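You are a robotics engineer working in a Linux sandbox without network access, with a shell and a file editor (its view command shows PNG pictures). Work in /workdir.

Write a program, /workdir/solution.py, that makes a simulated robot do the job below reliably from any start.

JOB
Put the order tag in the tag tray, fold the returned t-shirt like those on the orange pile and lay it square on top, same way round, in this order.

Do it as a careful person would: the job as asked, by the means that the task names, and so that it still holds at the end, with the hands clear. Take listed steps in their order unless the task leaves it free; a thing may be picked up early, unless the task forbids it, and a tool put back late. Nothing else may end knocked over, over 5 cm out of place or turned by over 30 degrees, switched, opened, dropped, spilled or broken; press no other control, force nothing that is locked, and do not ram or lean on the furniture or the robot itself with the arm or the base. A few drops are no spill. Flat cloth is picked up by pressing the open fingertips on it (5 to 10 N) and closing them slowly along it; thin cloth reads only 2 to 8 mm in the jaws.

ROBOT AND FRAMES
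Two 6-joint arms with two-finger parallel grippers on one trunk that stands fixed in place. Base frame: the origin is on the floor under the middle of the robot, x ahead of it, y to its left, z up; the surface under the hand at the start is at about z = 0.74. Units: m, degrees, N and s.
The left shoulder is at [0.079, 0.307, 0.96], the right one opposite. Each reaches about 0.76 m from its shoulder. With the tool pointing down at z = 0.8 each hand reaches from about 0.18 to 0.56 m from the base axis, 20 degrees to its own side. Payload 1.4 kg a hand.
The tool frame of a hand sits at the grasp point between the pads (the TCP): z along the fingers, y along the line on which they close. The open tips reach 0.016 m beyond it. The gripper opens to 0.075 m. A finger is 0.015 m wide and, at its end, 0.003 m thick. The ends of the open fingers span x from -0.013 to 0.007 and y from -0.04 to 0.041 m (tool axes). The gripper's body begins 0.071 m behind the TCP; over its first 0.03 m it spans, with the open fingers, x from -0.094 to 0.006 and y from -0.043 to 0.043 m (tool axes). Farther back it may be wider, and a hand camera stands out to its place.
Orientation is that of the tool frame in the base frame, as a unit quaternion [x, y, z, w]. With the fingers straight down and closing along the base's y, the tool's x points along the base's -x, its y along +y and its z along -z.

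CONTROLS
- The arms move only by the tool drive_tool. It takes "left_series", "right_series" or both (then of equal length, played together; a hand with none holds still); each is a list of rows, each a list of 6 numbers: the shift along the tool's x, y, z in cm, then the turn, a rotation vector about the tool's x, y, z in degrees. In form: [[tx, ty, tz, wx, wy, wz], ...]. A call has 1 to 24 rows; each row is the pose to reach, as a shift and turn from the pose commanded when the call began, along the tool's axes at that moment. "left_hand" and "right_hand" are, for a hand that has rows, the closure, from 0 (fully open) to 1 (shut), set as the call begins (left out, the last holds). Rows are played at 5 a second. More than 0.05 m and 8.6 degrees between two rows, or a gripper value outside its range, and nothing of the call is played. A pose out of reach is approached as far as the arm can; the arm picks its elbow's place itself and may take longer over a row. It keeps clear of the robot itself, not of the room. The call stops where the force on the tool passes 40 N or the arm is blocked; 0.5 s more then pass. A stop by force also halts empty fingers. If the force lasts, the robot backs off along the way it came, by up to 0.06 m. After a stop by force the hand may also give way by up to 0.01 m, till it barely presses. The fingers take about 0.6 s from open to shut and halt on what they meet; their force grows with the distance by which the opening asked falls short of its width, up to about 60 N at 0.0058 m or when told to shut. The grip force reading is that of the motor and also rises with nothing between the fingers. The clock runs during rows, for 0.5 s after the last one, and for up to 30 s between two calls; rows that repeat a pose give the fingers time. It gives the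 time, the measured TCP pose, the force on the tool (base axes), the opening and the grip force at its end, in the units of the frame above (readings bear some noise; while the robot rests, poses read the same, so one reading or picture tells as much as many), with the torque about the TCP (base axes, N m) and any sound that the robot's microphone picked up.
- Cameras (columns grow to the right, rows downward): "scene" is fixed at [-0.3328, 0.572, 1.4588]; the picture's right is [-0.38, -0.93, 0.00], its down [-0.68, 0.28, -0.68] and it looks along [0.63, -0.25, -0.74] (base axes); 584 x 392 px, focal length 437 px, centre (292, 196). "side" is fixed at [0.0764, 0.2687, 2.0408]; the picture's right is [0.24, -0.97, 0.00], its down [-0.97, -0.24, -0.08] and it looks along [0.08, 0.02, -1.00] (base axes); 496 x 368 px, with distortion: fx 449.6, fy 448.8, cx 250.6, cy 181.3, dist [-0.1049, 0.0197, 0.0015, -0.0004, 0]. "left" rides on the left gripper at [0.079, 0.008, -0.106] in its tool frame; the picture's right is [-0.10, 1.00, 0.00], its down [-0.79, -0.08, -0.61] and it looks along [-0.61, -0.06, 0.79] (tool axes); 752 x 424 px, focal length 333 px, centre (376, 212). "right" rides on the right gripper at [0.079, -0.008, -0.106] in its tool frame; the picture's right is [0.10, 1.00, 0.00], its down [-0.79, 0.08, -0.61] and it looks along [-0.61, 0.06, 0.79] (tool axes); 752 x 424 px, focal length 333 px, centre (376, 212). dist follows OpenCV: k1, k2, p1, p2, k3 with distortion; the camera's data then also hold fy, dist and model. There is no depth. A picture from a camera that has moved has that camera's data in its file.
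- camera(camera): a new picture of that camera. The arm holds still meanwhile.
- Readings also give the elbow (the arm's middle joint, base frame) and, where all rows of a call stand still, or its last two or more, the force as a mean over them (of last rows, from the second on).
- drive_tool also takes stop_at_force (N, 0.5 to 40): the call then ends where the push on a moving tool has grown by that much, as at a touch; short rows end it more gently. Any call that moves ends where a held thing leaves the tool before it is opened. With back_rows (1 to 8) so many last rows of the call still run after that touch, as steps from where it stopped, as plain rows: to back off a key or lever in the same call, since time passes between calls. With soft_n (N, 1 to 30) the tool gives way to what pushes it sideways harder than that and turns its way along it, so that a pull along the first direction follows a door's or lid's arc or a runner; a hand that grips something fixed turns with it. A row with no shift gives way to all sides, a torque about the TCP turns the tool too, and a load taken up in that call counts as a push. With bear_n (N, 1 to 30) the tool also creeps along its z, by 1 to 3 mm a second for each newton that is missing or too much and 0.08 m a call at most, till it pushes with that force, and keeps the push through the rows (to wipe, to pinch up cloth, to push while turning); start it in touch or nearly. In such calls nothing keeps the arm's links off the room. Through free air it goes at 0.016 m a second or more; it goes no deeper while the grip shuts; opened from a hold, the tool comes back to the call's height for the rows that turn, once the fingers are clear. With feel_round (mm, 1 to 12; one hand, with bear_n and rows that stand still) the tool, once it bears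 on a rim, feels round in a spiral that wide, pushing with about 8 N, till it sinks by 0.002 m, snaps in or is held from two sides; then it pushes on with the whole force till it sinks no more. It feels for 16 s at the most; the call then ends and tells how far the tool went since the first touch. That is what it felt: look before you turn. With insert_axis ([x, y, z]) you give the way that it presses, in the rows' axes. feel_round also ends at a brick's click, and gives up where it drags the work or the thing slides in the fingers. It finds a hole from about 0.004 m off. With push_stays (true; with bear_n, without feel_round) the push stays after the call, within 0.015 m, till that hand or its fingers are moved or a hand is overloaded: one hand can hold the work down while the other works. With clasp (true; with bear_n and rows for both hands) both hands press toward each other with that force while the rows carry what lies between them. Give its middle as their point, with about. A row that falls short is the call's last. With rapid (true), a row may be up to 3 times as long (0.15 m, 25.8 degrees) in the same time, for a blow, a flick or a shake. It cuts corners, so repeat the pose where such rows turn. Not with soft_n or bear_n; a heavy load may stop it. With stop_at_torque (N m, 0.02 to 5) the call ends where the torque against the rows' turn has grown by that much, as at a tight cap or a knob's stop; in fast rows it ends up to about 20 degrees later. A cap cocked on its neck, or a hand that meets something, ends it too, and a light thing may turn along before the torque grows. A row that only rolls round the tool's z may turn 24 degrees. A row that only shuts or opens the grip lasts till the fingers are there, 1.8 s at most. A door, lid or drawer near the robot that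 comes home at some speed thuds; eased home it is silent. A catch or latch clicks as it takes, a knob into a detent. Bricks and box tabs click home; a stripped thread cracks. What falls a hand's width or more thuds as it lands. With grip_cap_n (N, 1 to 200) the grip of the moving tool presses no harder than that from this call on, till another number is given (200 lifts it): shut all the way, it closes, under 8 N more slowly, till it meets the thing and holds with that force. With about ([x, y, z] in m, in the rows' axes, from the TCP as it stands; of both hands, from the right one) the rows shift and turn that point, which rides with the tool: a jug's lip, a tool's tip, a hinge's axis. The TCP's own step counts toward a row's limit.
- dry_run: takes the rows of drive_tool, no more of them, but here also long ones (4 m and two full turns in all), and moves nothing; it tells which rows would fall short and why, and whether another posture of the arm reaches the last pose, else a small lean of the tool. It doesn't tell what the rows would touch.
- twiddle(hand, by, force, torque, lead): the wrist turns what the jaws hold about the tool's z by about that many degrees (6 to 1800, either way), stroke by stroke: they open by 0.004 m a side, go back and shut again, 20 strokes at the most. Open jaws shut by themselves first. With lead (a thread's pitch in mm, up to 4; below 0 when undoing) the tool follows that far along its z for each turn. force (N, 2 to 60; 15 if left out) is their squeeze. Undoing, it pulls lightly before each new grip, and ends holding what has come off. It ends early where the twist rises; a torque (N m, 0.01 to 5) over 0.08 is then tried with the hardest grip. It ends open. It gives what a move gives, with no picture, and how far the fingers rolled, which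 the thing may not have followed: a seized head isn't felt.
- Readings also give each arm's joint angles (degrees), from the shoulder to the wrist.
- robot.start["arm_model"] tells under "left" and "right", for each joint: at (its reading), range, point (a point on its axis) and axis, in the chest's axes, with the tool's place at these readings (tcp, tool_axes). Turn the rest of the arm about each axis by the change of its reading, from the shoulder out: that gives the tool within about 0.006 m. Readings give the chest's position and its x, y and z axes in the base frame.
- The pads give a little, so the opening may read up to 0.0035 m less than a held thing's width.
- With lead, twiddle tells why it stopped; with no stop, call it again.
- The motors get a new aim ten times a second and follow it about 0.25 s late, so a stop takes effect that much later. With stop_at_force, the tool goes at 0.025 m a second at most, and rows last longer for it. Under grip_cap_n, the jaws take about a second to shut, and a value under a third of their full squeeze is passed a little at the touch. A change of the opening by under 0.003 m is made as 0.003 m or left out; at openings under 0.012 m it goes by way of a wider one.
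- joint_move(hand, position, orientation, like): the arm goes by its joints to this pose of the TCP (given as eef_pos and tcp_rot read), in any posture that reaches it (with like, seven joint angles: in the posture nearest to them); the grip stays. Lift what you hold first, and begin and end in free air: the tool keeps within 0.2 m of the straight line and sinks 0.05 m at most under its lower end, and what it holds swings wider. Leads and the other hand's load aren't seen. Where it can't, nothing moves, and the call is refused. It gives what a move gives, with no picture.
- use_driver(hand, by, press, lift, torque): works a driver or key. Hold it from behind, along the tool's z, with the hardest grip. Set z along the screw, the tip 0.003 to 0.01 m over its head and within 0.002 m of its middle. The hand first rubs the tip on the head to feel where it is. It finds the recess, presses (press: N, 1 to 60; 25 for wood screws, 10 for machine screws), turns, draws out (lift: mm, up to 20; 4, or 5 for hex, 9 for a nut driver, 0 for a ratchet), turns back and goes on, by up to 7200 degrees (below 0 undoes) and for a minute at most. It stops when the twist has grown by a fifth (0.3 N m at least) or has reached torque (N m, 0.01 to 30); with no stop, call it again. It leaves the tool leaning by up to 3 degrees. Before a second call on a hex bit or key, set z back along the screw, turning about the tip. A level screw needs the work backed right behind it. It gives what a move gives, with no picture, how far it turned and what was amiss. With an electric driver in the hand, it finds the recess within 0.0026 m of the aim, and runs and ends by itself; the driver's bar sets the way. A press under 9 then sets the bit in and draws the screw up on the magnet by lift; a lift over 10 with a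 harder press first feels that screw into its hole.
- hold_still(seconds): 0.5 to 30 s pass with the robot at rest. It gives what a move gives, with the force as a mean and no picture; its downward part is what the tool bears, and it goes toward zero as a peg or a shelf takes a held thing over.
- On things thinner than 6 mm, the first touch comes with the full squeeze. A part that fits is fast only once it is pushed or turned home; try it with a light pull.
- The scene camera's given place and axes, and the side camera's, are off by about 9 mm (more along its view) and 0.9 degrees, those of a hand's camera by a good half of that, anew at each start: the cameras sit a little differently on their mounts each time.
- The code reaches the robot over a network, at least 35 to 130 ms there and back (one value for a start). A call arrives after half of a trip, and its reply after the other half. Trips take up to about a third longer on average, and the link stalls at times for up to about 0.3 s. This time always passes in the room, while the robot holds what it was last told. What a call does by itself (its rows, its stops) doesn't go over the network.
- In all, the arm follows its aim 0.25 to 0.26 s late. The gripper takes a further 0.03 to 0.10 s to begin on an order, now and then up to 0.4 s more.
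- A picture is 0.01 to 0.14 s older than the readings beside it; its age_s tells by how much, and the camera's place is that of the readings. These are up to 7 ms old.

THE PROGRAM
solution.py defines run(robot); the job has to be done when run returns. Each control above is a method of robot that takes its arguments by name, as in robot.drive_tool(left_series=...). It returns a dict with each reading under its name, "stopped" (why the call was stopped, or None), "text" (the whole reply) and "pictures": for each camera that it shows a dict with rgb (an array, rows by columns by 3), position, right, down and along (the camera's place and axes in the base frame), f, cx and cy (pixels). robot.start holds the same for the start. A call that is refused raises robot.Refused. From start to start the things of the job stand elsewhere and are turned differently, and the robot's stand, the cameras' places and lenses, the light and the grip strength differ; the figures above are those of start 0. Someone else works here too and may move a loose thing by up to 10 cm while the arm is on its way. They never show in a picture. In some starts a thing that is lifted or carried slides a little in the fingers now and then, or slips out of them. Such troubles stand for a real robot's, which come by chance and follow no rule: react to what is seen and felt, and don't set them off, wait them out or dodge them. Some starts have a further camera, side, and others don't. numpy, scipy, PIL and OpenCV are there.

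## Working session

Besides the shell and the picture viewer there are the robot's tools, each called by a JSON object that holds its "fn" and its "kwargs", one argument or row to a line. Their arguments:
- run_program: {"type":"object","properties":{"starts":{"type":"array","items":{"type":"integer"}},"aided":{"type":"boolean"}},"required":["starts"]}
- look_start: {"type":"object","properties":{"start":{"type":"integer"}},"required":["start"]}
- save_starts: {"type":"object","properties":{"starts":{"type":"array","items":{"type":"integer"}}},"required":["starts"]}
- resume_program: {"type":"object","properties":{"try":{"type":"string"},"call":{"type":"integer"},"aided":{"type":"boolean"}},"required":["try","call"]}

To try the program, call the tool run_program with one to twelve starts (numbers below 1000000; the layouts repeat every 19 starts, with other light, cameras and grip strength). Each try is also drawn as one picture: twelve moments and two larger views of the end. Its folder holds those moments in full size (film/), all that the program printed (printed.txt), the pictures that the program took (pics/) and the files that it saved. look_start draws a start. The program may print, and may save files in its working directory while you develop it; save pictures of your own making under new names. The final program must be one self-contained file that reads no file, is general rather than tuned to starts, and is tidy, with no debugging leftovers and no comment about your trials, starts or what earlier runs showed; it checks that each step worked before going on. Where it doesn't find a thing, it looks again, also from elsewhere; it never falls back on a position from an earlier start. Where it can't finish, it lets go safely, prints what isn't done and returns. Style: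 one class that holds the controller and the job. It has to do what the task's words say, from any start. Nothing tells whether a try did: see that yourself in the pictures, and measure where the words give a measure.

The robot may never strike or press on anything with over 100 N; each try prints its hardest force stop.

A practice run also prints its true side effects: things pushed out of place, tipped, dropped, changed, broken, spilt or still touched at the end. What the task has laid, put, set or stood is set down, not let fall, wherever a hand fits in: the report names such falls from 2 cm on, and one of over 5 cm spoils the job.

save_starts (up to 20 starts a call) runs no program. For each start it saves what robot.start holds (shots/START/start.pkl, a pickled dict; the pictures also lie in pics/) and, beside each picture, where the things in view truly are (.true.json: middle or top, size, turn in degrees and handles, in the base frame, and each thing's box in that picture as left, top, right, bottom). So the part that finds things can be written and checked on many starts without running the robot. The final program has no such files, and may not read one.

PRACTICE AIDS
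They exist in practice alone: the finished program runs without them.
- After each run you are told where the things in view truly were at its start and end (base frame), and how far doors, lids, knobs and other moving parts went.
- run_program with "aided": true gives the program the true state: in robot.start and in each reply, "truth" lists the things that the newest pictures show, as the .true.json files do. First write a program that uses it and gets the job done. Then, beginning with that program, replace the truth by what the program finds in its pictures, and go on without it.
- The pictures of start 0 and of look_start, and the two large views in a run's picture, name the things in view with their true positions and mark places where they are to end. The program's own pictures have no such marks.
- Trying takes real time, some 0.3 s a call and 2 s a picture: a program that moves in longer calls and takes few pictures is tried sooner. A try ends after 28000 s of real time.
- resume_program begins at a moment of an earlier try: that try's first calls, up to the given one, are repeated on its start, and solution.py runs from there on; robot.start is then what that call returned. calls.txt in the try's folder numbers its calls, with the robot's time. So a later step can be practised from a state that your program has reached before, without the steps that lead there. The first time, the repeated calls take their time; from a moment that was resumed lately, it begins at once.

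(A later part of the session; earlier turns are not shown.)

```bash
cd /workdir && cat src/c_tag.py src/e_fold.py src/g_job.py src/i_run.py
```

```text
    def nearer_hand(self, place):
        return min(HANDS, key=lambda hand: self.radius(hand, place[:2]))

    def look_for(self, thing):
        """Find a thing afresh, where it was last seen or else all round; the pictures that show it."""
        if thing in self.places:
            place = self.places[thing]
            hand = self.nearer_hand(place)
            views = [self.peek(hand, self.lookout(hand, place, swing, 0.14, 0.26, -2 * swing)) for swing in (-10, 10)]
            if self.locate(views, thing):
                return views
        views = []
        for hand, side in zip(HANDS, (1, -1)):
            views += [self.peek(hand, self.raised(hand, side * azimuth, radius, 0.3))
                      for azimuth, radius in ((-50, 0.2), (-20, 0.33), (10, 0.2), (40, 0.33), (80, 0.2))]
            self.rest([hand])
        views += [self.shoot(camera) for camera in self.fixed_cameras]
        if not self.locate(views, thing):
            raise RuntimeError(f'the {thing} is not to be seen')
        return views

    # ------------------------------------------------------------------- the tag

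    def grip_width(self, hand):
        return self.reading[hand + '_grip_width']

    def correct(self, hand, pose):
        """A pose shifted to make up for how far the hand now trails its command."""
        miss = self.aimed(hand)[0] - self.actual(hand)[0]
        return pose[0] + np.clip(miss, -0.008, 0.008), pose[1]

    def tag_grasp(self, hands):
        """The hand and pose that take the tag most squarely, across its width if possible."""
        tag, options = self.places['tag'], []
        for hand, quarter in itertools.product(hands, range(4)):
            heading = tag[2] + 90 * quarter
            pose = self.level_stance(hand, self.point(tag, 0.02), [heading])
            if pose is None:
                continue
            fingers = tag[:2] + np.outer([-0.042, 0.042], self.direction(heading + 90))
            cramped = max(0, 0.012 - min(self.outside(box, fingers).min() for box in self.obstacles()))
            cost = (self.angle_between(pose[1], self.attitude(heading)) + 40 * (quarter % 2) + 5000 * cramped
                    + 0.1 * abs(self.wrap(heading - self.azimuth(hand, tag)))
                    + 500 * max(0, self.radius(hand, self.places['tray'][:2]) - 0.55))
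            options.append((cost, hand, pose))
        if not options:
            raise RuntimeError('the tag is out of reach')
        return min(options, key=lambda option: option[0])[1:]

    def pick_tag(self):
        """The hand that now holds the tag, or None."""
        hand = self.tag_grasp(HANDS)[0]
        for _ in range(4):
            before = self.places['tag']
            position, axes = self.tag_grasp([hand])[1]
            self.travel(hand, self.lean(hand, position + 0.06 * UP, axes), 0.1, FULL_OPENING, 0.235)
            if not self.locate([self.shoot(hand)], 'tag'):
                return None
            after = self.places['tag']
            if np.linalg.norm(after[:2] - before[:2]) < 0.012 and abs(self.wrap(after[2] - before[2], 180)) < 8:
                break
        position = self.point(self.places['tag'], 0.02)
        self.move({hand: [(position + 0.035 * UP, axes)]}, 0.1)
        if self.move({hand: [self.correct(hand, (position, axes))]}, 0.08):
            self.set_jaws([hand], 0.0, grip_cap_n=25)
        self.holding[hand] = 0.03 < self.grip_width(hand) < 0.068
        if self.holding[hand]:
            return hand
        self.set_jaws([hand], FULL_OPENING)
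        return None

    def tray_stance(self, hand, grasp):
        """A pose that sets the tag down in the tray, leaning as nearly as possible as in the grasp."""
        tray, options = self.places['tray'], []
        inward = -self.direction(self.azimuth(hand, tray))
        for shift, turn in itertools.product((0.0, 0.018), range(-90, 91, 15)):
            axes = self.turn(2, self.azimuth(hand, tray) + turn - self.bearing(grasp[:, 1]) + 90) @ grasp
            pose = self.lean(hand, self.point(tray[:2] + shift * inward, 0.026), axes)
            if pose is not None:
                lean = self.angle_between(axes, pose[1])
                options.append((lean + 100 * shift + 0.02 * abs(turn),
                                (pose[0] + 0.02 * np.sin(np.radians(lean)) * UP, pose[1])))
        if not options:
            raise RuntimeError('the tray is out of reach')
        return min(options, key=lambda option: option[0])[1]

    def carry_tag(self, hand):
        grasp, width = self.aimed(hand)[1], self.grip_width(hand)
        for _ in range(4):
            before = self.places['tray']
            position, axes = self.tray_stance(hand, grasp)
            above = self.lean(hand, self.point(position, 0.075), axes)
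            if not self.move({hand: self.way_over(hand, above, 0.075)}, 0.15) or self.grip_width(hand) < 0.02:
                break
            if not self.locate([self.shoot(camera) for camera in (hand, *self.fixed_cameras)], 'tray'):
                self.places['tray'] = before
            if np.linalg.norm(self.places['tray'][:2] - before[:2]) < 0.015:
                self.move({hand: [self.correct(hand, (position, axes))]}, 0.08)
                break
        self.holding[hand] = False
        self.set_jaws([hand], min(FULL_OPENING, width + 0.014))
        position, axes = self.aimed(hand)
        self.move({hand: [self.lean(hand, self.point(position, 0.1), axes)]}, 0.15)

    def put_tag_in_tray(self):
        for _ in range(6):
            self.look_for('tray')
            self.look_for('tag')
            if self.outside(self.box_of('tray'), self.places['tag']) < -0.02:
                return
            hand = self.pick_tag()
            if hand:
                self.carry_tag(hand)
                self.places['tag'] = self.places['tray']
        raise RuntimeError('the tag is not in the tray')

    # ------------------------------------------------------------------- folding

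    def plan_fold(self, spots, goals, onward, rest, arch):
        """Waypoints that turn the cloth over, in an arch from spots to goals, and end with a stroke onward; or None."""
        shares, lifts = np.array([0, 0.04, 0.2, 0.4, 0.6, 0.8, 1]), arch * np.array([0, 0.22, 0.66, 1, 1, 0.6, 0])
        for angle in (45, 20, 0):
            tips = {}
            for hand, spot in spots.items():
                run, low = goals[hand] - spot, rest + angle / 6000
                tips[hand] = [self.point(spot + share * run, lift * np.linalg.norm(run) + share * low)
                              for share, lift in zip(shares, lifts)]
                tips[hand].append(self.point(goals[hand] + 0.03 * self.direction(onward), low))
            turns = [self.turn(2, onward) @ self.turn(1, share * angle) @ self.turn(2, -onward) for share in (*shares, 1)]
            ways = self.plan_hold(tips, turns, onward + 90)
            if ways:
                return ways
        return None

    def fold_over(self, ways, shirt, opening, tries):
        """Pinch the cloth, turn it over if all its layers are held, and stroke its end flat on letting go."""
        shifts = self.pinch({hand: way[0] for hand, way in ways.items()}, shirt, opening, tries)
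        held = shifts and min(map(self.grip_width, ways)) > 0.0012
        if held:
            ways = {hand: [(position + np.r_[np.clip(shifts[hand], -0.008, 0.008), 0], axes) for position, axes in way]
                    for hand, way in ways.items()}
            held = self.move({hand: way[1:-1] for hand, way in ways.items()}, 0.15)
        self.let_go(ways, held and {hand: way[-1:] for hand, way in ways.items()}, 0.02)

    def mirrored(self, shirt, place, side, along, inset):
        """The spot to pinch by a side's edge, at a distance from the hem, and where it goes to fold the side in."""
        local = self.to_local(place, shirt['outline'])
        near = local[np.abs(local[:, 0] - along) < 0.006]
        edge, inward = self.edge_near(shirt, self.to_base(place, near[(side * near[:, 1]).argmax()]))
        along, across = self.to_local(place, edge) * [1, side]
        inset += np.clip(0.012 - self.room(edge, ()), 0, 0.014)
        # A long flap pulls its crease inward, a short one springs back.
        crease = FOLD_AT + np.interp(across, (0.12, 0.155, 0.19), (-0.012, 0.001, 0.011))
        return edge + inset * inward, self.to_base(place, (along, side * (2 * crease - across + inset + 0.003)))

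    def flaps(self, shirt, place, side, inset):
        """The hem's end and the sleeve, as far as they stick out on a side: for each, the moves that would fold it in."""
        along, across = (self.to_local(place, shirt['points']) * [1, side]).T
        hem, found = np.percentile(along, 0.5), []
        if across[along < hem + 0.06].max() > FOLD_AT + 0.028:
            found.append([self.mirrored(shirt, place, side, hem + up, inset) for up in (0.025, 0.045, 0.07)])
        along, across = along[along > hem + 0.06], across[along > hem + 0.06]
        if across.max() > FOLD_AT + 0.028:
            widest = along[across > across.max() - 0.03].mean()
            found.append([self.mirrored(shirt, place, side, max(widest - down, hem + 0.03), inset) for down in (0, 0.02, 0.04)])
        return found

    def fold_flaps(self, shirt, flaps, onward, together):
        """Fold in a side's flaps, both at once if that is asked for and the hands reach them; False if they reach none."""
        choices = [dict(zip(hands, (flaps[0][hem], flaps[1][sleeve])))
                   for hem, sleeve in ((0, 0), (1, 0), (0, 1), (1, 1), (2, 0), (1, 2)) for hands in (HANDS, HANDS[::-1])
                   if together and len(flaps) == 2]
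        choices = [choice for choice in choices if all(self.radius(hand, move[0]) < 0.66 for hand, move in choice.items())]
        choices += [{hand: move} for flap in flaps for move in flap
                    for hand in sorted(HANDS, key=lambda hand: self.radius(hand, move[0]))]
        for choice in choices:
            ways = self.plan_fold(*({hand: move[part] for hand, move in choice.items()} for part in (0, 1)),
                                  onward, 0.014, 0.42)
            if ways:
                self.fold_over(ways, shirt, 0.03, 2)
                return True
        return False

    def fold_sides(self, shirt, place):
        """Fold in both sides till only a strip is left; its chart."""
        for side in (1, -1):
            for attempt in itertools.count():
                flaps = self.flaps(shirt, place, side, 0.013 + 0.002 * min(attempt, 3))
                if not flaps:
                    break
                if attempt == 5 or not self.fold_flaps(shirt, flaps, place[2] - 90 * side, attempt == 0):
                    raise RuntimeError('a side of the t-shirt is not folded in')
                shirt = self.watch(shirt['middle'])
            place = self.fit(shirt, ONE_SIDE_IN, place)
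        return shirt

    def corner_spots(self, shirt, place, inset, margin):
        """For each hand, a spot near its corner at the folded t-shirt's near end, to which a place's x axis points."""
        local, spots = self.to_local(place, shirt['points']), {}
        for hand, side in zip(HANDS, (-1, 1)):
            tail = local[local[:, 0] > np.percentile(local[:, 0], 99) - 0.06]
            across = side * (np.percentile(side * tail[:, 1], 97) - margin)
            along = local[np.abs(local[:, 1] - across) < 0.005, 0].max() - inset
            spots[hand] = self.to_base(place, (along, across))
        return spots

    def fold_half(self, shirt, place, attempt):
        """Bring the shoulders over to the hem with both hands; with each attempt they pinch farther in."""
        for inset in 0.018 + 0.002 * attempt + np.array([0, 0.012, 0.024, 0.036]):
            spots = self.corner_spots(shirt, place, inset, 0.017 + 0.005 * attempt)
            goals = {hand: self.to_base(place, self.to_local(place, spot) * [-1, 1.04] + [2 * HALF_FOLD_AT, 0])
                     for hand, spot in spots.items()}
            ways = self.plan_fold(spots, goals, place[2] + 180, 0.025, 0.3)
            if ways:
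                self.fold_over(ways, shirt, 0.03 + 0.003 * attempt, 1)
                return
        raise RuntimeError('the shoulders of the t-shirt are out of reach')

    def fit_box(self, shirt, place, size):
        """The rectangle (x, y, turn, length, width) that agrees best with the folded t-shirt's outline."""
        outline = self.thinned(shirt['outline'], 250)
        terms = [(np.arange(5), lambda box: 1000 * self.outside(box, outline), 0.05)]
        return self.adjust([*shirt['middle'], place[2], *size[:2]], np.array([0.02, 0.02, 8, 0.03, 0.03]), terms,
                           np.geomspace(40, 6, 10))

    def is_neat(self, shirt, packet):
        """Whether the folded t-shirt is a rectangle of the pile's size, with its print in the middle on top."""
        sun = self.sun_on(shirt)
        return (np.abs(packet[3:5] - PACKET[:2]).max() < 0.02 + self.leniency
                and np.percentile(self.outside(packet, shirt['outline']), 99) < 0.013 + self.leniency
                and sun is not None and abs(self.to_local(packet, sun)[1]) < 0.022 + self.leniency)

    def fold(self, shirt, place):
        """Fold the spread t-shirt; its chart, and its rectangle with the collar towards x."""
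        shirt = self.fold_sides(shirt, place)
        for attempt in range(4):
            place = self.fit(shirt, STRIP, place)
            if np.percentile(np.abs(self.beyond(STRIP, self.to_local(place, shirt['outline']))), 80) > 0.02 + self.leniency:
                break
            self.fold_half(shirt, place, attempt)
            shirt = self.watch(self.to_base(place, (0.08, 0)), 0.012)
            packet = self.fit_box(shirt, (0, 0, self.wrap(place[2] + 180)), PACKET)
            if self.is_neat(shirt, packet):
                return shirt, packet
        raise RuntimeError('the t-shirt is not folded neatly')

    # --------------------------------------------------------------- making room

    def plan_tray_slide(self, goal):
        """A hand and its poses astride one wall of the tray, where that is and at a goal; or None."""
        options = []
        for hand, side, along, tilt in itertools.product(HANDS, range(0, 360, 90), (90, -90), range(-24, 33, 8)):
            wall = self.direction(side) * (np.array(SIZES['tray'][:2]) / 2 - 0.002)
            poses = [(self.point(self.to_base(place, wall), 0.034), self.attitude(place[2] + side + along, tilt))
                     for place in (self.places['tray'], goal)]
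            if all(self.reaches(hand, position + rise * UP, axes) for position, axes in poses for rise in (0, 0.04)):
                options.append((abs(tilt) + 2000 * max(0, 0.035 - self.clearance(poses[0][0], ['tag']))
                                + 0.1 * abs(self.joints_for(hand, *poses[0])[5]), hand, poses))
        return min(options, key=lambda option: option[0])[1:] if options else None

    def slide_tray(self, goal):
        """Take the tray by a wall and slide it to a place; whether it is now there."""
        for _ in range(6):
            self.locate(self.look_for('tray'), 'tag')
            tray = self.places['tray']
            turn = self.wrap(goal[2] - tray[2], 90)
            if np.linalg.norm(goal[:2] - tray[:2]) < 0.018 and abs(turn) < 10:
                return True
            plan = self.plan_tray_slide(np.r_[goal[:2], tray[2] + turn])
            if plan is None:
                break
            hand, (first, last) = plan
            self.travel(hand, (first[0] + 0.04 * UP, first[1]), 0.1, 0.04)
            if self.locate([self.shoot(hand)], 'tray') and np.linalg.norm(self.places['tray'][:2] - tray[:2]) > 0.015:
                continue
            self.holding[hand] = True
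            if self.move({hand: [self.correct(hand, first)]}, 0.08):
                self.set_jaws([hand], 0.0, grip_cap_n=25)
                self.move({hand: [self.correct(hand, last)]}, 0.08)
                self.places['tray'] = tray + np.r_[(self.actual(hand)[0] - first[0])[:2], turn]
            self.let_go([hand], opening=0.03)
        return False

    def parking_place(self, thing, end):
        """The place within a hand's reach where a thing is most out of the way of a lay with this end."""
        place, home, size = self.places[thing], self.homes.get(thing, self.places[thing]), self.sizes[thing][0] / 2
        spots = np.vstack([place[:2], self.grid((-0.1, -0.9), (0.8, 0.9), 0.02).reshape(-1, 2)])
        lay = (*self.to_base(end, (-0.17, 0)), end[2], 0.53, 0.5)
        radius = np.minimum.reduce([self.radius(hand, spots) for hand in (HANDS if thing == 'pile' else [self.nearer_hand(place)])])
        fits = np.minimum.reduce([self.room(spots, ()) - size - 0.012, 0.55 - radius, radius - 0.25,
                                  self.clearance(spots, {'tray', 'pile'} - {thing}) - size - 0.1,
                                  self.outside(MOUNTING_PLATE, spots) - size - 0.05]) > 0
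        score = np.minimum(self.outside(lay, spots) - size, 0.1) - 0.15 * np.linalg.norm(spots - home[:2], axis=1)
        score[1:] -= 0.02 + ~fits[1:]
        return np.r_[spots[score.argmax()], place[2]]

    def make_room(self):
        """Move the tray, and the pile if need be, away from where both hands work best."""
        self.look_for('tray')
        self.track_pile()
        (beside, end), (without, free_end) = self.plan_final_lay(['pile']), self.plan_final_lay([])
        crowded = without > beside + 0.02
        goal = self.parking_place('tray', free_end if crowded else end)
        if (goal != self.places['tray']).any():
            self.homes.setdefault('tray', self.places['tray'])
            self.slide_tray(goal)
        if crowded:
            self.homes.setdefault('pile', self.places['pile'])
            heap = self.watch(self.hanging_place())
            self.slide_pile(self.parking_place('pile', free_end),
                            [(*heap['middle'], 0.0, *2 * heap['points'].std(axis=0))], 0.04)

    # ------------------------------------------------------------------- the job

    def pile_up(self, shirt, packet):
        """Slide the pile before the folded t-shirt and draw that up on it."""
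        self.track_pile()
        self.homes.setdefault('pile', self.places['pile'])
        for _ in range(3):
            before = self.place_in(packet, (-packet[3] / 2 - PILE_FOOT[0] / 2 - 0.035, 0, 0))
            if not self.slide_pile(before, [packet]):
                raise RuntimeError('the pile does not come within reach of both hands')
            self.track_pile(HANDS)
            if self.carry_to_pile(shirt, packet):
                if self.inspect_pile():
                    return
                break
            shirt = self.watch(packet[:2], 0.012)
            packet = self.fit_box(shirt, packet, PACKET)
            if not self.is_neat(shirt, packet):
                break
        raise RuntimeError('the t-shirt does not lie square on the pile')

    def fold_and_pile(self):
        """Spread, fold and pile the t-shirt, from wherever it lies."""
        self.leniency = next(self.leniencies)
        if self.sizes['pile'] == LOADED_PILE:
            self.take_off_pile()
        self.make_room()
        self.pile_up(*self.fold(*self.spread(self.watch(self.hanging_place()))))

    def put_pile_back(self):
        if 'pile' in self.homes:
            self.track_pile()
            if not self.slide_pile(self.homes['pile']):
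                raise RuntimeError('the pile is not back in its place')

    def put_tray_back(self):
        if 'tray' in self.homes and not self.slide_tray(self.homes['tray']):
            raise RuntimeError('the tray is not back in its place')
        if 'tray' in self.homes and self.outside(self.box_of('tray'), self.places['tag']) > 0:
            self.put_tag_in_tray()

    def persist(self, step, tries):
        """Do a step; where it fails, let go, draw back and begin it anew. Whether it was done."""
        trouble = None
        for attempt in range(tries + 1):
            try:
                if trouble:
                    self.command = {hand: self.read_pose(hand) for hand in HANDS}
                    self.set_down()
                    self.rest()
                if attempt < tries:
                    step()
                    return True
            except (RuntimeError, self.robot.Refused) as error:
                trouble = error
        print(f'Not done: {step.__name__.replace("_", " ")} ({trouble}).')
        return False

    def work(self):
        """Do the job's steps in their order, put back what was moved aside, and draw the hands clear."""
        steps = [self.survey, self.put_tag_in_tray, self.fold_and_pile]
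        while steps and self.persist(steps[0], MOST_TRIES):
            steps.pop(0)
        for step in steps[1:]:
            print(f'Not begun: {step.__name__.replace("_", " ")}.')
        for step in (self.put_pile_back, self.put_tray_back, self.rest):
            self.persist(step, 2)


def run(robot):
    ShirtFolder(robot).work()
```

```bash
cd /workdir && cat src/f_pile.py
```

```text
    # ---------------------------------------------------------- sliding the pile

    def view_pile(self, hands, spread=1):
        pile = self.places['pile']
        return [self.peek(hand, self.lookout(hand, pile, swing * spread, 0.14, 0.32, -2 * swing))
                for hand in hands or [self.nearer_hand(pile)] for swing in (-10, 10)]

    def table_within(self, views, place):
        """How much table the pictures show where the pile would hide it at a place."""
        spots = self.to_base(place, self.grid((-0.1, -0.085), (0.101, 0.086), 0.005))
        return np.mean([self.sample(view, view['labels'], spots, height) == TABLE
                        for view in views for height in (0.012, SIZES['pile'][2])])

    def track_pile(self, hands=None):
        """Find the pile again by the print on its top, near where it is thought to be, or else by a search."""
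        guess = self.places['pile']
        for attempt in range(1, 4):
            views = self.view_pile(hands, attempt)
            sun = self.read_print(views, self.place_in(guess, self.sun), self.sizes['pile'][2])
            if sun is not None:
                turns = self.wrap(sun[2] - self.sun[2] + 360 / SUN_RAYS * np.arange(-2, 3))
                self.places['pile'] = min(
                    (np.r_[self.to_base((*sun[:2], turn), -self.sun[:2]), turn] for turn in turns),
                    key=lambda place: self.table_within(views, place) + 0.15 * self.miss(place, guess))
                return
        self.look_for('pile')

    @staticmethod
    def spots_of(places, local):
        """Points given in the frames of many places, in the base frame."""
        turn, local = np.exp(1j * np.radians(places[..., 2])), np.asarray(local)
        spots = places[..., 0] + 1j * places[..., 1] + turn * (local[..., 0] + 1j * local[..., 1])
        return np.stack([spots.real, spots.imag], axis=-1)

    def cramping(self, places, boxes):
        """By how much the pile, at these places, comes too near to boxes, to the table's edge or to the end of reach."""
        spots = self.spots_of(places[..., None, :], PILE_RIM)
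        room = np.minimum.reduce([self.outside(box, spots) for box in boxes]).min(axis=-1)
        radius = np.minimum(*(self.radius(hand, places) for hand in HANDS))
        return np.maximum([0.025 - room, 0.07 + self.outside(self.table, places), 0.3 * (radius - 0.61)], 0).sum(axis=0)

    def way_round(self, goal, boxes):
        """The place by way of which the pile slides to a goal, clear of boxes and within reach."""
        start = self.places['pile']
        spots = np.vstack([goal[:2], self.grid((0.1, -0.7), (0.75, 0.5), 0.02).reshape(-1, 2)])
        vias = np.c_[spots, np.full(len(spots), start[2] + self.wrap(goal[2] - start[2]))]
        cramped = self.cramping(np.vstack([np.linspace(start, vias, 12), np.linspace(vias, vias[0], 12)]), boxes)
        first, second = (np.linalg.norm(spots - end[:2], axis=1) for end in (start, goal))
        radius = np.minimum(*(self.radius(hand, spots) for hand in HANDS))
        cost = (first + second + 10 * cramped.max(axis=0) + 10 * np.maximum(np.abs(radius - 0.42) - 0.17, 0)
                + 10 * np.maximum(0.12 - self.outside(MOUNTING_PLATE, spots), 0) + (first < 0.06))
        cost[1:] += 0.12
        cost[0] -= first[0] < 0.06
        return vias[cost.argmin()]

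    def plan_slide(self, goal, most_tilt):
        """A hand and its poses, with the open fingertips on one spot of the pile all the way to a goal; or None."""
        start = self.places['pile']
        places = np.linspace(start, goal, 5)
        hand = min(HANDS, key=lambda hand: self.radius(hand, places).max())
        outward, turns = self.azimuth(hand, places[self.radius(hand, places).argmax()]), places[:, 2] - places[2, 2]
        lead, options = 0.03 * self.direction(self.bearing(goal - start)), []
        for local, swing in itertools.product(self.grid((-0.07, -0.06), (0.071, 0.061), 0.01).reshape(-1, 2), range(-30, 31, 15)):
            spots, headings = self.spots_of(places, local), outward + swing + turns
            # The pull shifts the press ahead; too near the pile's edge, or the table's, that tips the shirts.
            margin = min(-self.outside((*place, *SIZES['pile'][:2]), spot + side * self.direction(heading + 90) + ahead)
                         for place, spot, heading in zip(places[::4], spots[::4], headings[::4])
                         for side in (-SLIDE_OPENING / 2, SLIDE_OPENING / 2) for ahead in (0, lead))
            if margin > 0.028 and self.room(spots, ()).min() > 0.105:
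                stretch = max(self.radius(hand, spots).max() - 0.48, 0)
                options.append((stretch - 1.5 * min(margin, 0.045) + 0.1 * np.linalg.norm(local) + 1e-4 * abs(swing), spots, headings))
        for _, spots, headings in sorted(options, key=lambda option: option[0])[:25]:
            poses = [self.level_stance(hand, self.point(spot, SIZES['pile'][2] + 0.006), [heading], most_tilt)
                     for spot, heading in zip(spots, headings)]
            if all(poses) and self.within_joints(hand, poses[-1][0] + np.r_[lead, -0.02], poses[-1][1]):
                return hand, [(self.point(spot, SIZES['pile'][2]) - FINGER_TIP * axes[:, 2], axes)
                              for spot, (_, axes) in zip(spots, poses)]
        return None

    def plan_drag(self, goal, boxes):
        """The hand and poses that drag the pile as far towards a goal as it safely goes; or None."""
        start = self.places['pile']
        leg = self.way_round(goal, boxes) - start
        return next(filter(None, (
            self.plan_slide(start + share * leg * [1, 1, turned], most_tilt)
            for most_tilt, share, turned in itertools.product((22, 30), (1, 0.85, 0.7, 0.55, 0.4, 0.25), (1, 0.4))
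            if share * np.linalg.norm(leg[:2]) > 0.06)), None)

    def bear_down(self, hand, shift, axes):
        """Shift a pressing hand's aim, deeper or less deep as its force asks for; whether it followed."""
        deeper = np.clip((SLIDE_PRESS - self.reading[hand + '_wrist_force'][2]) / 1500, -0.005, 0.006)
        return self.move({hand: [(self.aimed(hand)[0] + np.r_[shift, -deeper], axes)]}, 0.06, lag=0.08)

    def drag_pile(self, hand, way):
        """Press on the pile so firmly that it slides as one, and lead it along a way."""
        position, axes = way[0]
        self.travel(hand, self.shifted(hand, (position + 0.035 * UP, axes), (0, 0)), 0.16, SLIDE_OPENING)
        self.holding[hand] = True
        self.move({hand: [self.correct(hand, (position + 0.004 * UP, axes))]}, 0.06)
        for _ in range(12):
            if self.reading[hand + '_wrist_force'][2] > SLIDE_PRESS - 2:
                break
            self.bear_down(hand, (0, 0), axes)
        run = (way[-1][0] - position)[:2]
        # The loaded arm gives, so the fingertips stay a little behind their reading.
        goal = self.actual(hand)[0][:2] + run * (1 + 0.012 / np.linalg.norm(run))
        for _ in range(50):
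            left = goal - self.actual(hand)[0][:2]
            distance = np.linalg.norm(left)
            step = min(distance, 0.02)
            share = np.clip(1 - (distance - step) / np.linalg.norm(run), 0, 0.999) * (len(way) - 1)
            axes = self.between(way[int(share)], way[int(share) + 1], share % 1)[1]
            if (distance < 0.005 or not self.bear_down(hand, left * step / distance, axes)
                    or self.reading[hand + '_wrist_force'][2] < 0.45 * SLIDE_PRESS):
                break
        # The sideways pull is let off first, or the top shirt would slip as the press eases.
        position, axes = self.actual(hand)[0], self.aimed(hand)[1]
        self.move({hand: [(np.r_[position[:2], self.aimed(hand)[0][2]], axes)]}, 0.06, lag=0.08)
        self.holding[hand] = False
        self.move({hand: [self.shifted(hand, (position + rise * UP, axes), (0, 0)) for rise in (0.005, 0.08)]}, 0.1)
        self.places['pile'] = self.places['pile'] + np.r_[run - (goal - position[:2]), self.wrap(
            self.bearing(axes[:, 1]) - self.bearing(way[0][1][:, 1]))]

    def push_attitudes(self):
        """Tool axes, best first, in which only the shut fingertips lead along x, each with the TCP's offset."""
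        options, normals = [], np.r_[self.direction(np.array([-10, 10])), np.zeros((1, 2))]
        for lean, towards, roll in itertools.product(range(6, 55, 6), range(-80, 81, 20), range(0, 360, 15)):
            axes = self.turn(2, towards) @ self.turn(1, -lean) @ self.turn(2, roll) @ TOOL_DOWN
            end, body = FINGER_END @ axes.T, FINGER_BODY @ axes.T
            lead, floor = end[end[:, 0].argmax()], end[:, 2].min()
            gap = ((lead - body) @ normals).min()
            if gap > 0.002 and lead[2] - floor < 0.01 and body[:, 2].min() - floor > 0.004:
                options.append((min(gap, 0.02) - 0.5 * (lead[2] - floor) - 1e-4 * lean, axes,
                                np.array([-lead[0], -lead[1], 0.005 - floor])))
        return [option[1:] for option in sorted(options, key=lambda option: -option[0])]

    def push_poses(self, spots, normal, check):
        """Poses, all in one attitude, with the fingertips leading along a normal at the spots; or None."""
        turn = self.turn(2, normal)
        for axes, offset in self.push_attitudes:
            poses = [(self.point(spot, 0) + turn @ offset, turn @ axes) for spot in spots]
            if check(*poses):
                return poses
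        return None

    def push_reach(self):
        """How far from its shoulder a hand can push, for normals every ten degrees off the arm's direction."""
        reach = np.zeros(37)
        for index in range(19):
            for radius in np.arange(0.7, 0.2, -0.015):
                if self.push_poses([BASE['left'][:2] + (radius, 0)], 10 * index,
                                   lambda pose: self.within_joints('left', *pose)):
                    reach[index] = reach[36 - index] = radius
                    break
        return reach

    def push_moves(self):
        """Pushes in the pile's frame, as rows: contact, normal, the fingertips' stroke, and the pile's shift and turn."""
        rows = []
        for normal, offset, slant, length in itertools.product(
                (0, 90, 180, 270), (-0.07, -0.045, -0.02, 0.0, 0.02, 0.045, 0.07), (-15, 0), (0.02, 0.045, 0.08)):
            depth, span = PILE_FOOT / 2 if normal % 180 == 0 else PILE_FOOT[::-1] / 2
            start = np.array([-depth, offset * span / 0.1])
            stroke, place, contact = length * self.direction(slant * np.sign(offset)), np.zeros(3), start.copy()
            for _ in range(8):
                # Quasi-static pushing: the force keeps within the friction cone, and the tip slides if it has to.
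                step, lever = self.to_local((0, 0, place[2]), stroke / 8), np.array([-contact[1], contact[0]])
                mobility = np.eye(2) + np.outer(lever, lever) / PILE_GYRATION ** 2
                force = np.linalg.solve(mobility, step)
                force = np.array([1.0, np.clip(force[1] / force[0], -PUSH_FRICTION, PUSH_FRICTION)])
                force *= step[0] / (mobility @ force)[0]
                contact[1] += step[1] - (mobility @ force)[1]
                place = np.r_[self.to_base(place, force), place[2] + np.degrees(lever @ force / PILE_GYRATION ** 2)]
            if (offset or not slant) and abs(place[2]) < 26 and abs(contact[1]) < span - 0.012:
                frame = (0, 0, normal)
                rows.append([*self.to_base(frame, start), normal + place[2] / 2, *self.to_base(frame, stroke),
                             *self.to_base(frame, place[:2]), place[2]])
        return np.array(rows)

    def push_margin(self, hand, places, move):
        """How far within a hand's reach a push is, at these places of the pile."""
        margins = []
        for share in (-0.2, 1.0):
            spots = self.spots_of(places, move[:2] + share * move[3:5])
            away = spots - BASE[hand][:2]
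            off = (places[..., 2] + move[2] - np.degrees(np.arctan2(away[..., 1], away[..., 0]))) % 360
            margins += [np.interp(off, np.arange(0, 361, 10), self.push_reach) - 0.015 - self.radius(hand, spots),
                        self.radius(hand, spots) - 0.22, self.outside(MOUNTING_PLATE, spots) - 0.09]
        return np.minimum.reduce(margins)

    def push_price(self, places, move, boxes):
        """What a push costs at these places of the pile; without end where the hands lack reach or room for it."""
        behind = [self.spots_of(places, move[:2] - back * self.direction(move[2])) for back in (0.025, 0.06, 0.09)]
        margin = np.minimum.reduce([np.maximum(*(self.push_margin(hand, places, move) for hand in HANDS)),
                                    -self.outside(self.table, behind[0]) - 0.012, self.outside(self.wall(), behind[2]) - 0.085,
                                    *(self.outside(box, spots) - 0.025 for box in boxes for spots in behind[:2])])
        return np.where(margin > 0, PUSH_COST + 2 * np.maximum(0.025 - margin, 0), np.inf)

    def pushed(self, places, move):
        return np.concatenate([self.spots_of(places, move[5:7]), places[..., 2:] + move[7]], axis=-1)

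    def miss(self, places, goal):
        """How far the pile is from a goal at these places, its turn included."""
        return np.linalg.norm(places[..., :2] - goal[:2], axis=-1) + 0.0012 * np.abs(self.wrap(places[..., 2] - goal[2]))

    def push_outlook(self, goal, boxes):
        """A function that tells for places of the pile how far from a goal it will end, the pushes' cost included."""
        start, step = self.places['pile'], np.array([0.015, 0.015, 7.5])
        ends = np.array([start, [*goal[:2], start[2] + self.wrap(goal[2] - start[2])]])
        low, high = ends[1] - step * np.ceil((ends[1] - ends.min(axis=0)) / step + (12, 12, 8)), ends.max(axis=0) + step * (12, 12, 8)
        places = np.stack(np.meshgrid(*map(np.arange, low, high, step), indexing='ij'), axis=-1)
        cramped = 4 * np.maximum(self.cramping(places, boxes) - self.cramping(ends, boxes).max(), 0)
        outlook, free = self.miss(places, goal) + cramped, cramped < 0.1

        def look_up(places):
            cells = np.c_[places[:, :2], start[2] + self.wrap(places[:, 2] - start[2])] - low
            return ndimage.map_coordinates(outlook, (cells / step).T, order=1, cval=1.0)
        pushes = []
        for move in self.push_moves:
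            price = self.push_price(places[free], move, boxes) + cramped[free]
            cells = tuple(index[price < np.inf] for index in np.nonzero(free))
            pushes.append((cells, price[price < np.inf], ((self.pushed(places[cells], move) - low) / step).T))
        for _ in range(8):
            for cells, price, arrivals in pushes:
                outlook[cells] = np.minimum(outlook[cells], price + ndimage.map_coordinates(outlook, arrivals, order=1, cval=1.0))
        return look_up

    def plan_pushes(self, goal, boxes, outlook):
        """The pushes that are better than leaving the pile where it is, best first, with what they come to."""
        place = self.places['pile'][None]
        totals = [self.push_price(place, move, boxes)[0] + outlook(self.pushed(place, move))[0] for move in self.push_moves]
        return [(totals[index], self.push_moves[index]) for index in np.argsort(totals) if totals[index] < self.miss(place[0], goal)]

    def feel_table(self, hand, pose):
        """Touch the table at a pose; how far above it the fingertips then seem to be."""
        self.touch_down({hand: pose}, 6)
        position, axes = self.actual(hand)
        return np.clip((position + FINGER_END @ axes.T)[:, 2].min() - TABLE_Z, -0.01, 0.012)

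    def push_pile(self, move):
        """Make a push with the shut fingertips against the lowest shirt; False if no hand can."""
        place = self.places['pile']
        contact, normal = self.to_base(place, move[:2]), place[2] + move[2]
        stroke, back = self.to_base((0, 0, place[2]), move[3:5]), -0.03 * self.direction(normal)
        side = round(move[2] / 90) % 4
        slack = self.push_slack.get(side, 0.008)
        touch = contact + slack * self.direction(normal)
        for hand in sorted(HANDS, key=lambda hand: -self.push_margin(hand, place, move)):
            poses = self.push_poses([contact + back, touch, touch + stroke], normal, lambda first, second, last: (
                self.reaches(hand, *first) and self.reaches(hand, *second) and self.reaches(hand, *last, ['tray'])))
            above = poses and self.lean(hand, poses[0][0] + 0.09 * UP, poses[0][1])
            if not above:
                continue
            self.travel(hand, above, 0.15, 0.0)
            floor = self.feel_table(hand, (poses[0][0] - 0.003 * UP, poses[0][1]))
            poses = [(position + floor * UP, axes) for position, axes in poses]
            pushed = (self.move({hand: [(poses[0][0] + rise * UP, poses[0][1]) for rise in (0.02, 0.012)]}, 0.12)
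                      and self.move({hand: [self.correct(hand, poses[0])]}, 0.08)
                      and self.move({hand: [self.correct(hand, pose) for pose in poses[1:]]}, 0.07))
            position, axes = self.aimed(hand)
            self.move({hand: [self.lean(hand, position + np.r_[back, rise], axes) for rise in (0.01, 0.1)]}, 0.15)
            expected = self.places['pile'] = self.pushed(place, move) if pushed else place
            self.track_pile()
            lost = (expected - self.places['pile'])[:2] @ self.direction(normal)
            self.push_slack[side] = np.clip(slack + 0.6 * lost * pushed, 0.0, 0.03)
            return True
        return False

    def slide_pile(self, goal, boxes=(), tolerance=0.02):
        """Bring the pile to a place, round boxes, looking after each move; whether it is there."""
        boxes = [*boxes, self.box_of('tray'), (*MOUNTING_PLATE[:3], *np.subtract(MOUNTING_PLATE[3:5], 0.04))]
        drags = 0 if self.sizes['pile'] == LOADED_PILE else MOST_DRAGS  # a press would spoil the t-shirt on top
        outlook, prospects, futile, stuck = None, [], set(), False
        for _ in range(MOST_PUSHES):
            place = self.places['pile']
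            miss = self.miss(place, goal)
            if miss < tolerance + 0.01 * stuck:
                break
            far = np.linalg.norm(place[:2] - goal[:2]) > 0.12
            drag = drags and (far or stuck and miss > 0.045) and self.plan_drag(goal, boxes)
            if drag:
                self.drag_pile(*drag)
                self.track_pile()
                drags, outlook, prospects, stuck = drags - 1, None, [], False
                continue
            outlook = outlook or self.push_outlook(goal, boxes)
            for prospect, move in self.plan_pushes(goal, boxes, outlook)[:30]:
                if tuple(move[:2]) not in futile and self.push_pile(move):
                    prospects.append(prospect)
                    futile = futile | {tuple(move[:2])} if self.miss(self.places['pile'], place) < 0.004 else set()
                    stuck = min(prospects[-3:]) > min(prospects[:-3], default=np.inf) - 0.004
                    break
            else:
                if stuck:
                    break
                stuck = True
        return self.miss(self.places['pile'], goal) < tolerance + 0.02

    # -------------------------------------------------------------------- piling

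    def plan_carry(self, shirt, packet):
        """Waypoints that take the folded t-shirt by the corners of its fold and draw it up on the pile; or None."""
        pile, top = self.places['pile'], SIZES['pile'][2]
        spots = self.corner_spots(shirt, (*packet[:2], packet[2] + 180), 0.005, 0.016)
        width = np.linalg.norm(spots['left'] - spots['right']) + 0.004
        way = [(0, 0), (0, 0.03), (0.08, 0.1), (0.25, 0.15), (0.55, 0.15), (0.78, 0.115), (0.92, top + 0.03), (1, top + 0.018)]
        tips = {hand: [self.point(spots[hand] + share * (self.to_base(pile, (-0.086, side * width)) - spots[hand]), height)
                       for share, height in way] for hand, side in zip(HANDS, (0.5, -0.5))}
        turns = [self.turn(2, min(1, 1.5 * share) * self.wrap(pile[2] - packet[2])) for share, _ in way]
        return self.plan_hold(tips, turns, packet[2] + 90)

    def carry_to_pile(self, shirt, packet):
        """Lay the folded t-shirt on the pile; False if the fingers got no hold of it."""
        ways = self.plan_carry(shirt, packet)
        if ways is None:
            raise RuntimeError('the folded t-shirt is out of reach')
        shifts = self.pinch({hand: way[0] for hand, way in ways.items()}, shirt, 0.05)
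        if shifts:
            self.sizes['pile'] = LOADED_PILE
            if not self.move({hand: [self.shifted(hand, pose, (shifts[hand] - shifts[self.other(hand)]) / 2)
                                     for pose in way[1:]] for hand, way in ways.items()}, 0.1):
                raise RuntimeError('the t-shirt has slipped on its way to the pile')
        self.let_go(HANDS, opening=0.035)
        return bool(shifts)

    def inspect_pile(self):
        """Note the t-shirt's print on the pile, to track the pile by; whether the t-shirt lies square."""
        pile, views = self.places['pile'], self.view_pile(HANDS)
        local = self.grid((-0.17, -0.15), (0.17, 0.15), CELL)
        seen = np.array([self.sample(view, view['labels'], self.to_base(pile, local), LOADED_PILE[2]) for view in views])
        cloth = local[((seen == CLOTH).sum(axis=0) > 2) & ~(seen == TABLE).any(axis=0)]
        overhang = (self.outside((0, 0, 0, *PILE_FOOT), cloth) > 0.018 + self.leniency).sum() * CELL ** 2
        printed = np.vstack([local[(labels == PRINT) & (self.outside((0, 0, 0, *PILE_FOOT), local) < 0.02)] for labels in seen])
        if len(printed) * CELL ** 2 < 0.001 * len(views):
            return False
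        self.sun = np.r_[np.median(printed, axis=0), 0.0]
        sun = self.read_print(views, self.place_in(pile, self.sun), LOADED_PILE[2])
        if sun is not None:
            self.sun = np.r_[self.to_local(pile, sun), self.wrap(sun[2] - pile[2])]
        return (np.abs(self.sun - PILE_SUN) < (0.028 + self.leniency, 0.026 + self.leniency, 13)).all() and overhang < 3e-4

    def take_off_pile(self):
        """Lift a t-shirt that lies badly on the pile off it again."""
        for spot in self.to_base(self.places['pile'], [(-0.02, 0.0), (0.06, 0.0), (0.0, 0.05), (0.0, -0.05)]):
            hand = self.nearer_hand(spot)
            pose = self.level_stance(hand, self.point(spot, LOADED_PILE[2] + FINGER_TIP),
                                     self.azimuth(hand, spot) + np.array([0, -30, 30]))
            if pose:
                self.travel(hand, self.lean(hand, pose[0] + 0.04 * UP, pose[1]), 0.17, 0.05)
                self.close_on_cloth({hand: pose}, 7)
                if self.has_cloth(hand):
                    self.trail(hand, [(spot, 0.2), (spot, 0.48)])
                    break
                self.let_go([hand])
        self.sizes['pile'], self.sun = SIZES['pile'], np.array(PILE_SUN)
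```

```bash
cd /workdir && cat src/z_dev.py; cat dev/sub.py dev/cutter.py; cat tmp/t87.py
```

```text
import pickle, time, traceback
class Budget(Exception): pass
BUDGET=11; CALLS=1150
class Dev(ShirtFolder):
    def __init__(s, robot):
        super().__init__(robot); s.n=0; s.f=open('trace.txt','w'); s.lf=open('log.pkl','wb'); s.truth={}; s.keep(robot.start); s.t0=time.time()
        s.dump('start',None,{k:v for k,v in robot.start.items() if k!='pictures'},list(robot.start['pictures']))
    def keep(s,r):
        for t in r.get('truth') or []:
            if t['name'].startswith('folded') and t['centre'][2]<0.785: continue
            s.truth[t['name']]=t
    def dump(s,*a): pickle.dump((s.n,)+a,s.lf); s.lf.flush()
    def say(s,*a): print(f"[{s.n}] t={s.reading['time_s']:.0f}/{time.time()-s.t0:.0f}",*[np.round(x,3) if isinstance(x,(np.ndarray,float)) else x for x in a],file=s.f,flush=True)
    def call(s,control,**k):
        if s.n>CALLS: raise Budget()
        r=super().call(control,**k); s.n+=1; s.keep(r); s.lastreply=r
        d={a:b for a,b in r.items() if a not in('pictures','text')}
        if control=='camera':
            p=dict(r['pictures'][k['camera']]); p['rgb']=cv2.imencode('.jpg',p['rgb'][:,:,::-1],[1,96,cv2.IMWRITE_JPEG_SAMPLING_FACTOR,cv2.IMWRITE_JPEG_SAMPLING_FACTOR_444])[1]; d['pictures']={k['camera']:p}
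        s.dump(control,k,d,dict(s.command))
        if r.get('stopped'): s.say('STOP',r['stopped'])
        return r
    def keep_track(s,hand,*a):
        c=s.command[hand]; ok=super().keep_track(hand,*a)
        if not ok: s.say('SHORT',hand,'cmd',c[0],'read',s.read_pose(hand)[0],s.angle_between(c[1],s.read_pose(hand)[1]),s.reading[hand+'_wrist_force'])
        return ok
    def data(s,tag,d): s.dump('data',tag,d,None)
    def watch(s,*a,**k):
        sh=super().watch(*a,**k); s.record(sh); return sh
    def record(s,sh,**k):
        t=s.truth.get('returned t-shirt',{}); s.data('shirt',dict(outline=sh['outline'],print=sh['print'],truth=t,views=[v['n'] for v in sh['views']],**k)); s.say('shirt area',sh['area'],'open',t.get('lies_open'))
    def shoot(s,c):
        v=super().shoot(c); v['n']=s.n; return v
    def realign(s,h,*a):
        r=super().realign(h,*a); s.ra[h]=r; return r
    ra={}
    def pinch(s,poses,*a,**k):
        ok=super().pinch(poses,*a,**k); s.data('pinch',{h:p[0]+0.015*p[1][:,2] for h,p in poses.items()})
        for h,p in poses.items(): s.say('pinch',h,p[0][:2],'shift',np.round(s.ra[h]*1000),'miss',np.round((s.actual(h)[0]-p[0]-np.r_[s.ra[h],0])*1000),'tilt',round(np.degrees(np.arccos(-p[1][2,2]))),'w',s.grip_width(h))
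        return ok
    def set_jaws(s,hands,opening,**k):
        r=super().set_jaws(hands,opening,**k)
        if 'bear_n' in k and not all(map(s.has_cloth,hands)): s.say('EMPTY',[h for h in hands if not s.has_cloth(h)])
        return r
    def judge(s):
        if 'returned t-shirt' not in s.truth: return
        t=s.truth['returned t-shirt']; p=s.truth['folded orange t-shirt']; p=(*p['centre'][:2],p['yaw']+90); L=lambda x:np.round(1000*s.to_local(p,x)).astype(int).tolist()
        s.say('JUDGE corners',L(t['corners']),'neck',L(t['neck']),'own',L(t['own_corners']),'z',[round(1000*(c[2]-.802)) for c in t['own_corners']+[t['neck']]],'top',round(t['top_z']-.802,3))
    def piles(s):
        T=sorted([t for t in s.lastreply.get('truth') or [] if t['name'].startswith('folded')],key=lambda t:-t['centre'][2]); T=[(*t['centre'][:2],t['yaw']+90) for t in T]
        return T and (np.round(T[0],3), [np.round(np.r_[1000*s.to_local(T[0],t[:2]),t[2]-T[0][2]]).tolist() for t in T[1:]])
    def track_pile(s,*a,**k):
        g=s.places['pile']; V=super().track_pile(*a,**k); s.say('pile guess',g,'seen',s.places['pile'],*s.piles()); return V
    def bear_down(s,h,*a):
        r=super().bear_down(h,*a); s.fs.append(round(s.reading[h+'_wrist_force'][2])); return r
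    def drag_pile(s,h,way,*a):
        s.fs=[]; super().drag_pile(h,way,*a); s.say('drag',h,way[0][0],way[-1][0],'tilt',[round(np.degrees(np.arccos(-p[1][2,2]))) for p in way],s.fs)
    def lay_out(s,*a):
        s.say('lay',*a); s.lays+=1; return super().lay_out(*a)
    lays=0
    def plan_grasp(s,*a):
        if s.lays>=BUDGET: raise Budget()
        g=super().plan_grasp(*a); s.say('grasp',g and g[0]); return g
    def lift_and_stretch(s,*a):
        w=super().lift_and_stretch(*a); s.say('width',w); return w
    def fetch(s,*a): s.say('fetch'); s.lays+=1; return super().fetch(*a)
    def set_down(s): s.say('SETDOWN',s.holding); return super().set_down()
    def spread(s,*a):
        r=super().spread(*a); s.state('flat'); s.say('FLAT',r[1]); return r
    def fold_sides(s,*a):
        r=super().fold_sides(*a); s.state('strip'); s.say('STRIP'); return r
    def is_neat(s,sh,pk):
        r=super().is_neat(sh,pk); sun=s.read_print(sh['views'],s.place_in(pk,PILE_SUN),0.02); s.state('packet')
        s.say('PACKET',r,pk,'out',np.percentile(s.outside(pk,sh['outline']),98),'sun',None if sun is None else np.r_[s.to_local(pk,sun),sun[2]-pk[2]]); return r
    def slide_tray(s,g):
        s.say('tray from',s.places['tray'],'to',g); r=super().slide_tray(g); t=s.truth.get('tag tray',{}); s.say('TRAY',r,s.places['tray'],t.get('centre'),t.get('yaw')); s.state('tray'); return r
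    def slide_pile(s,g,*a):
        s.say('pile to',g); r=super().slide_pile(g,*a); s.say('SLID',r,s.places['pile']-g); s.state('slid')
        if not a: s.data('snap',[v['n'] for v in s.view_pile(None)]); s.judge()
        return r
    def inspect_pile(s):
        r=super().inspect_pile(); s.say('INSPECT',r,s.sun); s.state('laid'); s.judge(); s.say(*s.piles()); return r
    def persist(s,step,tries):
        def logged():
            s.say('STEP',step.__name__)
            try: step()
            except Exception as e: s.say('FAILED',traceback.format_exc()[-700:] if not isinstance(e,RuntimeError) else repr(e)); raise
            s.state(step.__name__)
        logged.__name__=step.__name__
        return super().persist(logged,tries)
    def state(s,tag): s.dump('state',tag,{k:v for k,v in s.__dict__.items() if k in('errors','places','table','truth','holding','homes','sun','sizes','fixtures','casts')},None)
def run(robot):
    s=Dev(robot)
    try: main(s)
    except Exception: s.say(traceback.format_exc())
    s.state('end'); s.say('end')
def restore(s,errors,places,table,casts=None):
    s.casts=casts or dict.fromkeys(errors,(0,0))
    s.errors={k:np.array(v) for k,v in errors.items()}; s.places={k:np.array(v) for k,v in places.items()}; s.table=np.array(table)
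    s.fixed_cameras=[k for k in errors if k not in HANDS]; s.fixtures=[*ROBOT_PARTS,s.wall()]; s.state('restored')
def sub(f,a,b,n=1):
    f='/workdir/src/'+f; s=open(f).read(); assert a in s,(f,a); open(f,'w').write(s.replace(a,b) if n==0 else s.replace(a,b,n))
import re
def cut(f,name,new):
    f='/workdir/src/'+f; s=open(f).read()
    m=re.search(r'    def %s\(.*?(?=\n    def |\n    @|\n    # ---|\Z)'%name,s,re.S); assert m,name
    open(f,'w').write(s[:m.start()]+new.strip('\n')+'\n'+s[m.end():])
import sys,re; sys.path.insert(0,'/workdir/dev')
from rep import *
T=[]
for d,ns in (('037_start59',None),('041_start81',[838,840,839,841]),('041_start83',[529,531])):
    L=Log('/workdir/runs/'+d,-1); b=L.b
    if ns is None:
        n=[int(re.match(r'\[(\d+)',l)[1]) for l in open('/workdir/runs/'+d+'/trace.txt') if 'INSPECT' in l][0]; ns=[k for k in L.shots if k<=n][-4:]
    for n in ns:
        if n not in L.shots: continue
        v=L.view(n); t=sorted([t for t in v['truth'] if t['name'].startswith('folded')],key=lambda t:-t['centre'][2])[0]; P=(*t['centre'][:2],t['yaw']+90)
        s=b.read_print([v],b.place_in(P,M.PILE_SUN),.088 if d[-2:]!='83' else .058); print(d,n,None if s is None else np.r_[b.to_local(P,s),s[2]-P[2]])
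        T+=[v['rgb'][:,:,::-1],PAL[v['labels']]]
    if d[-2:]=='83':
        V=[L.view(529),L.view(531)]; b.sizes=dict(M.SIZES); b.sun=np.array(M.PILE_SUN); b.places['pile']=np.array([.33,.383,-29.7]); b.view_pile=lambda *a:V; b.track_pile(); print(b.places['pile'])
save(T,4,.45)
```

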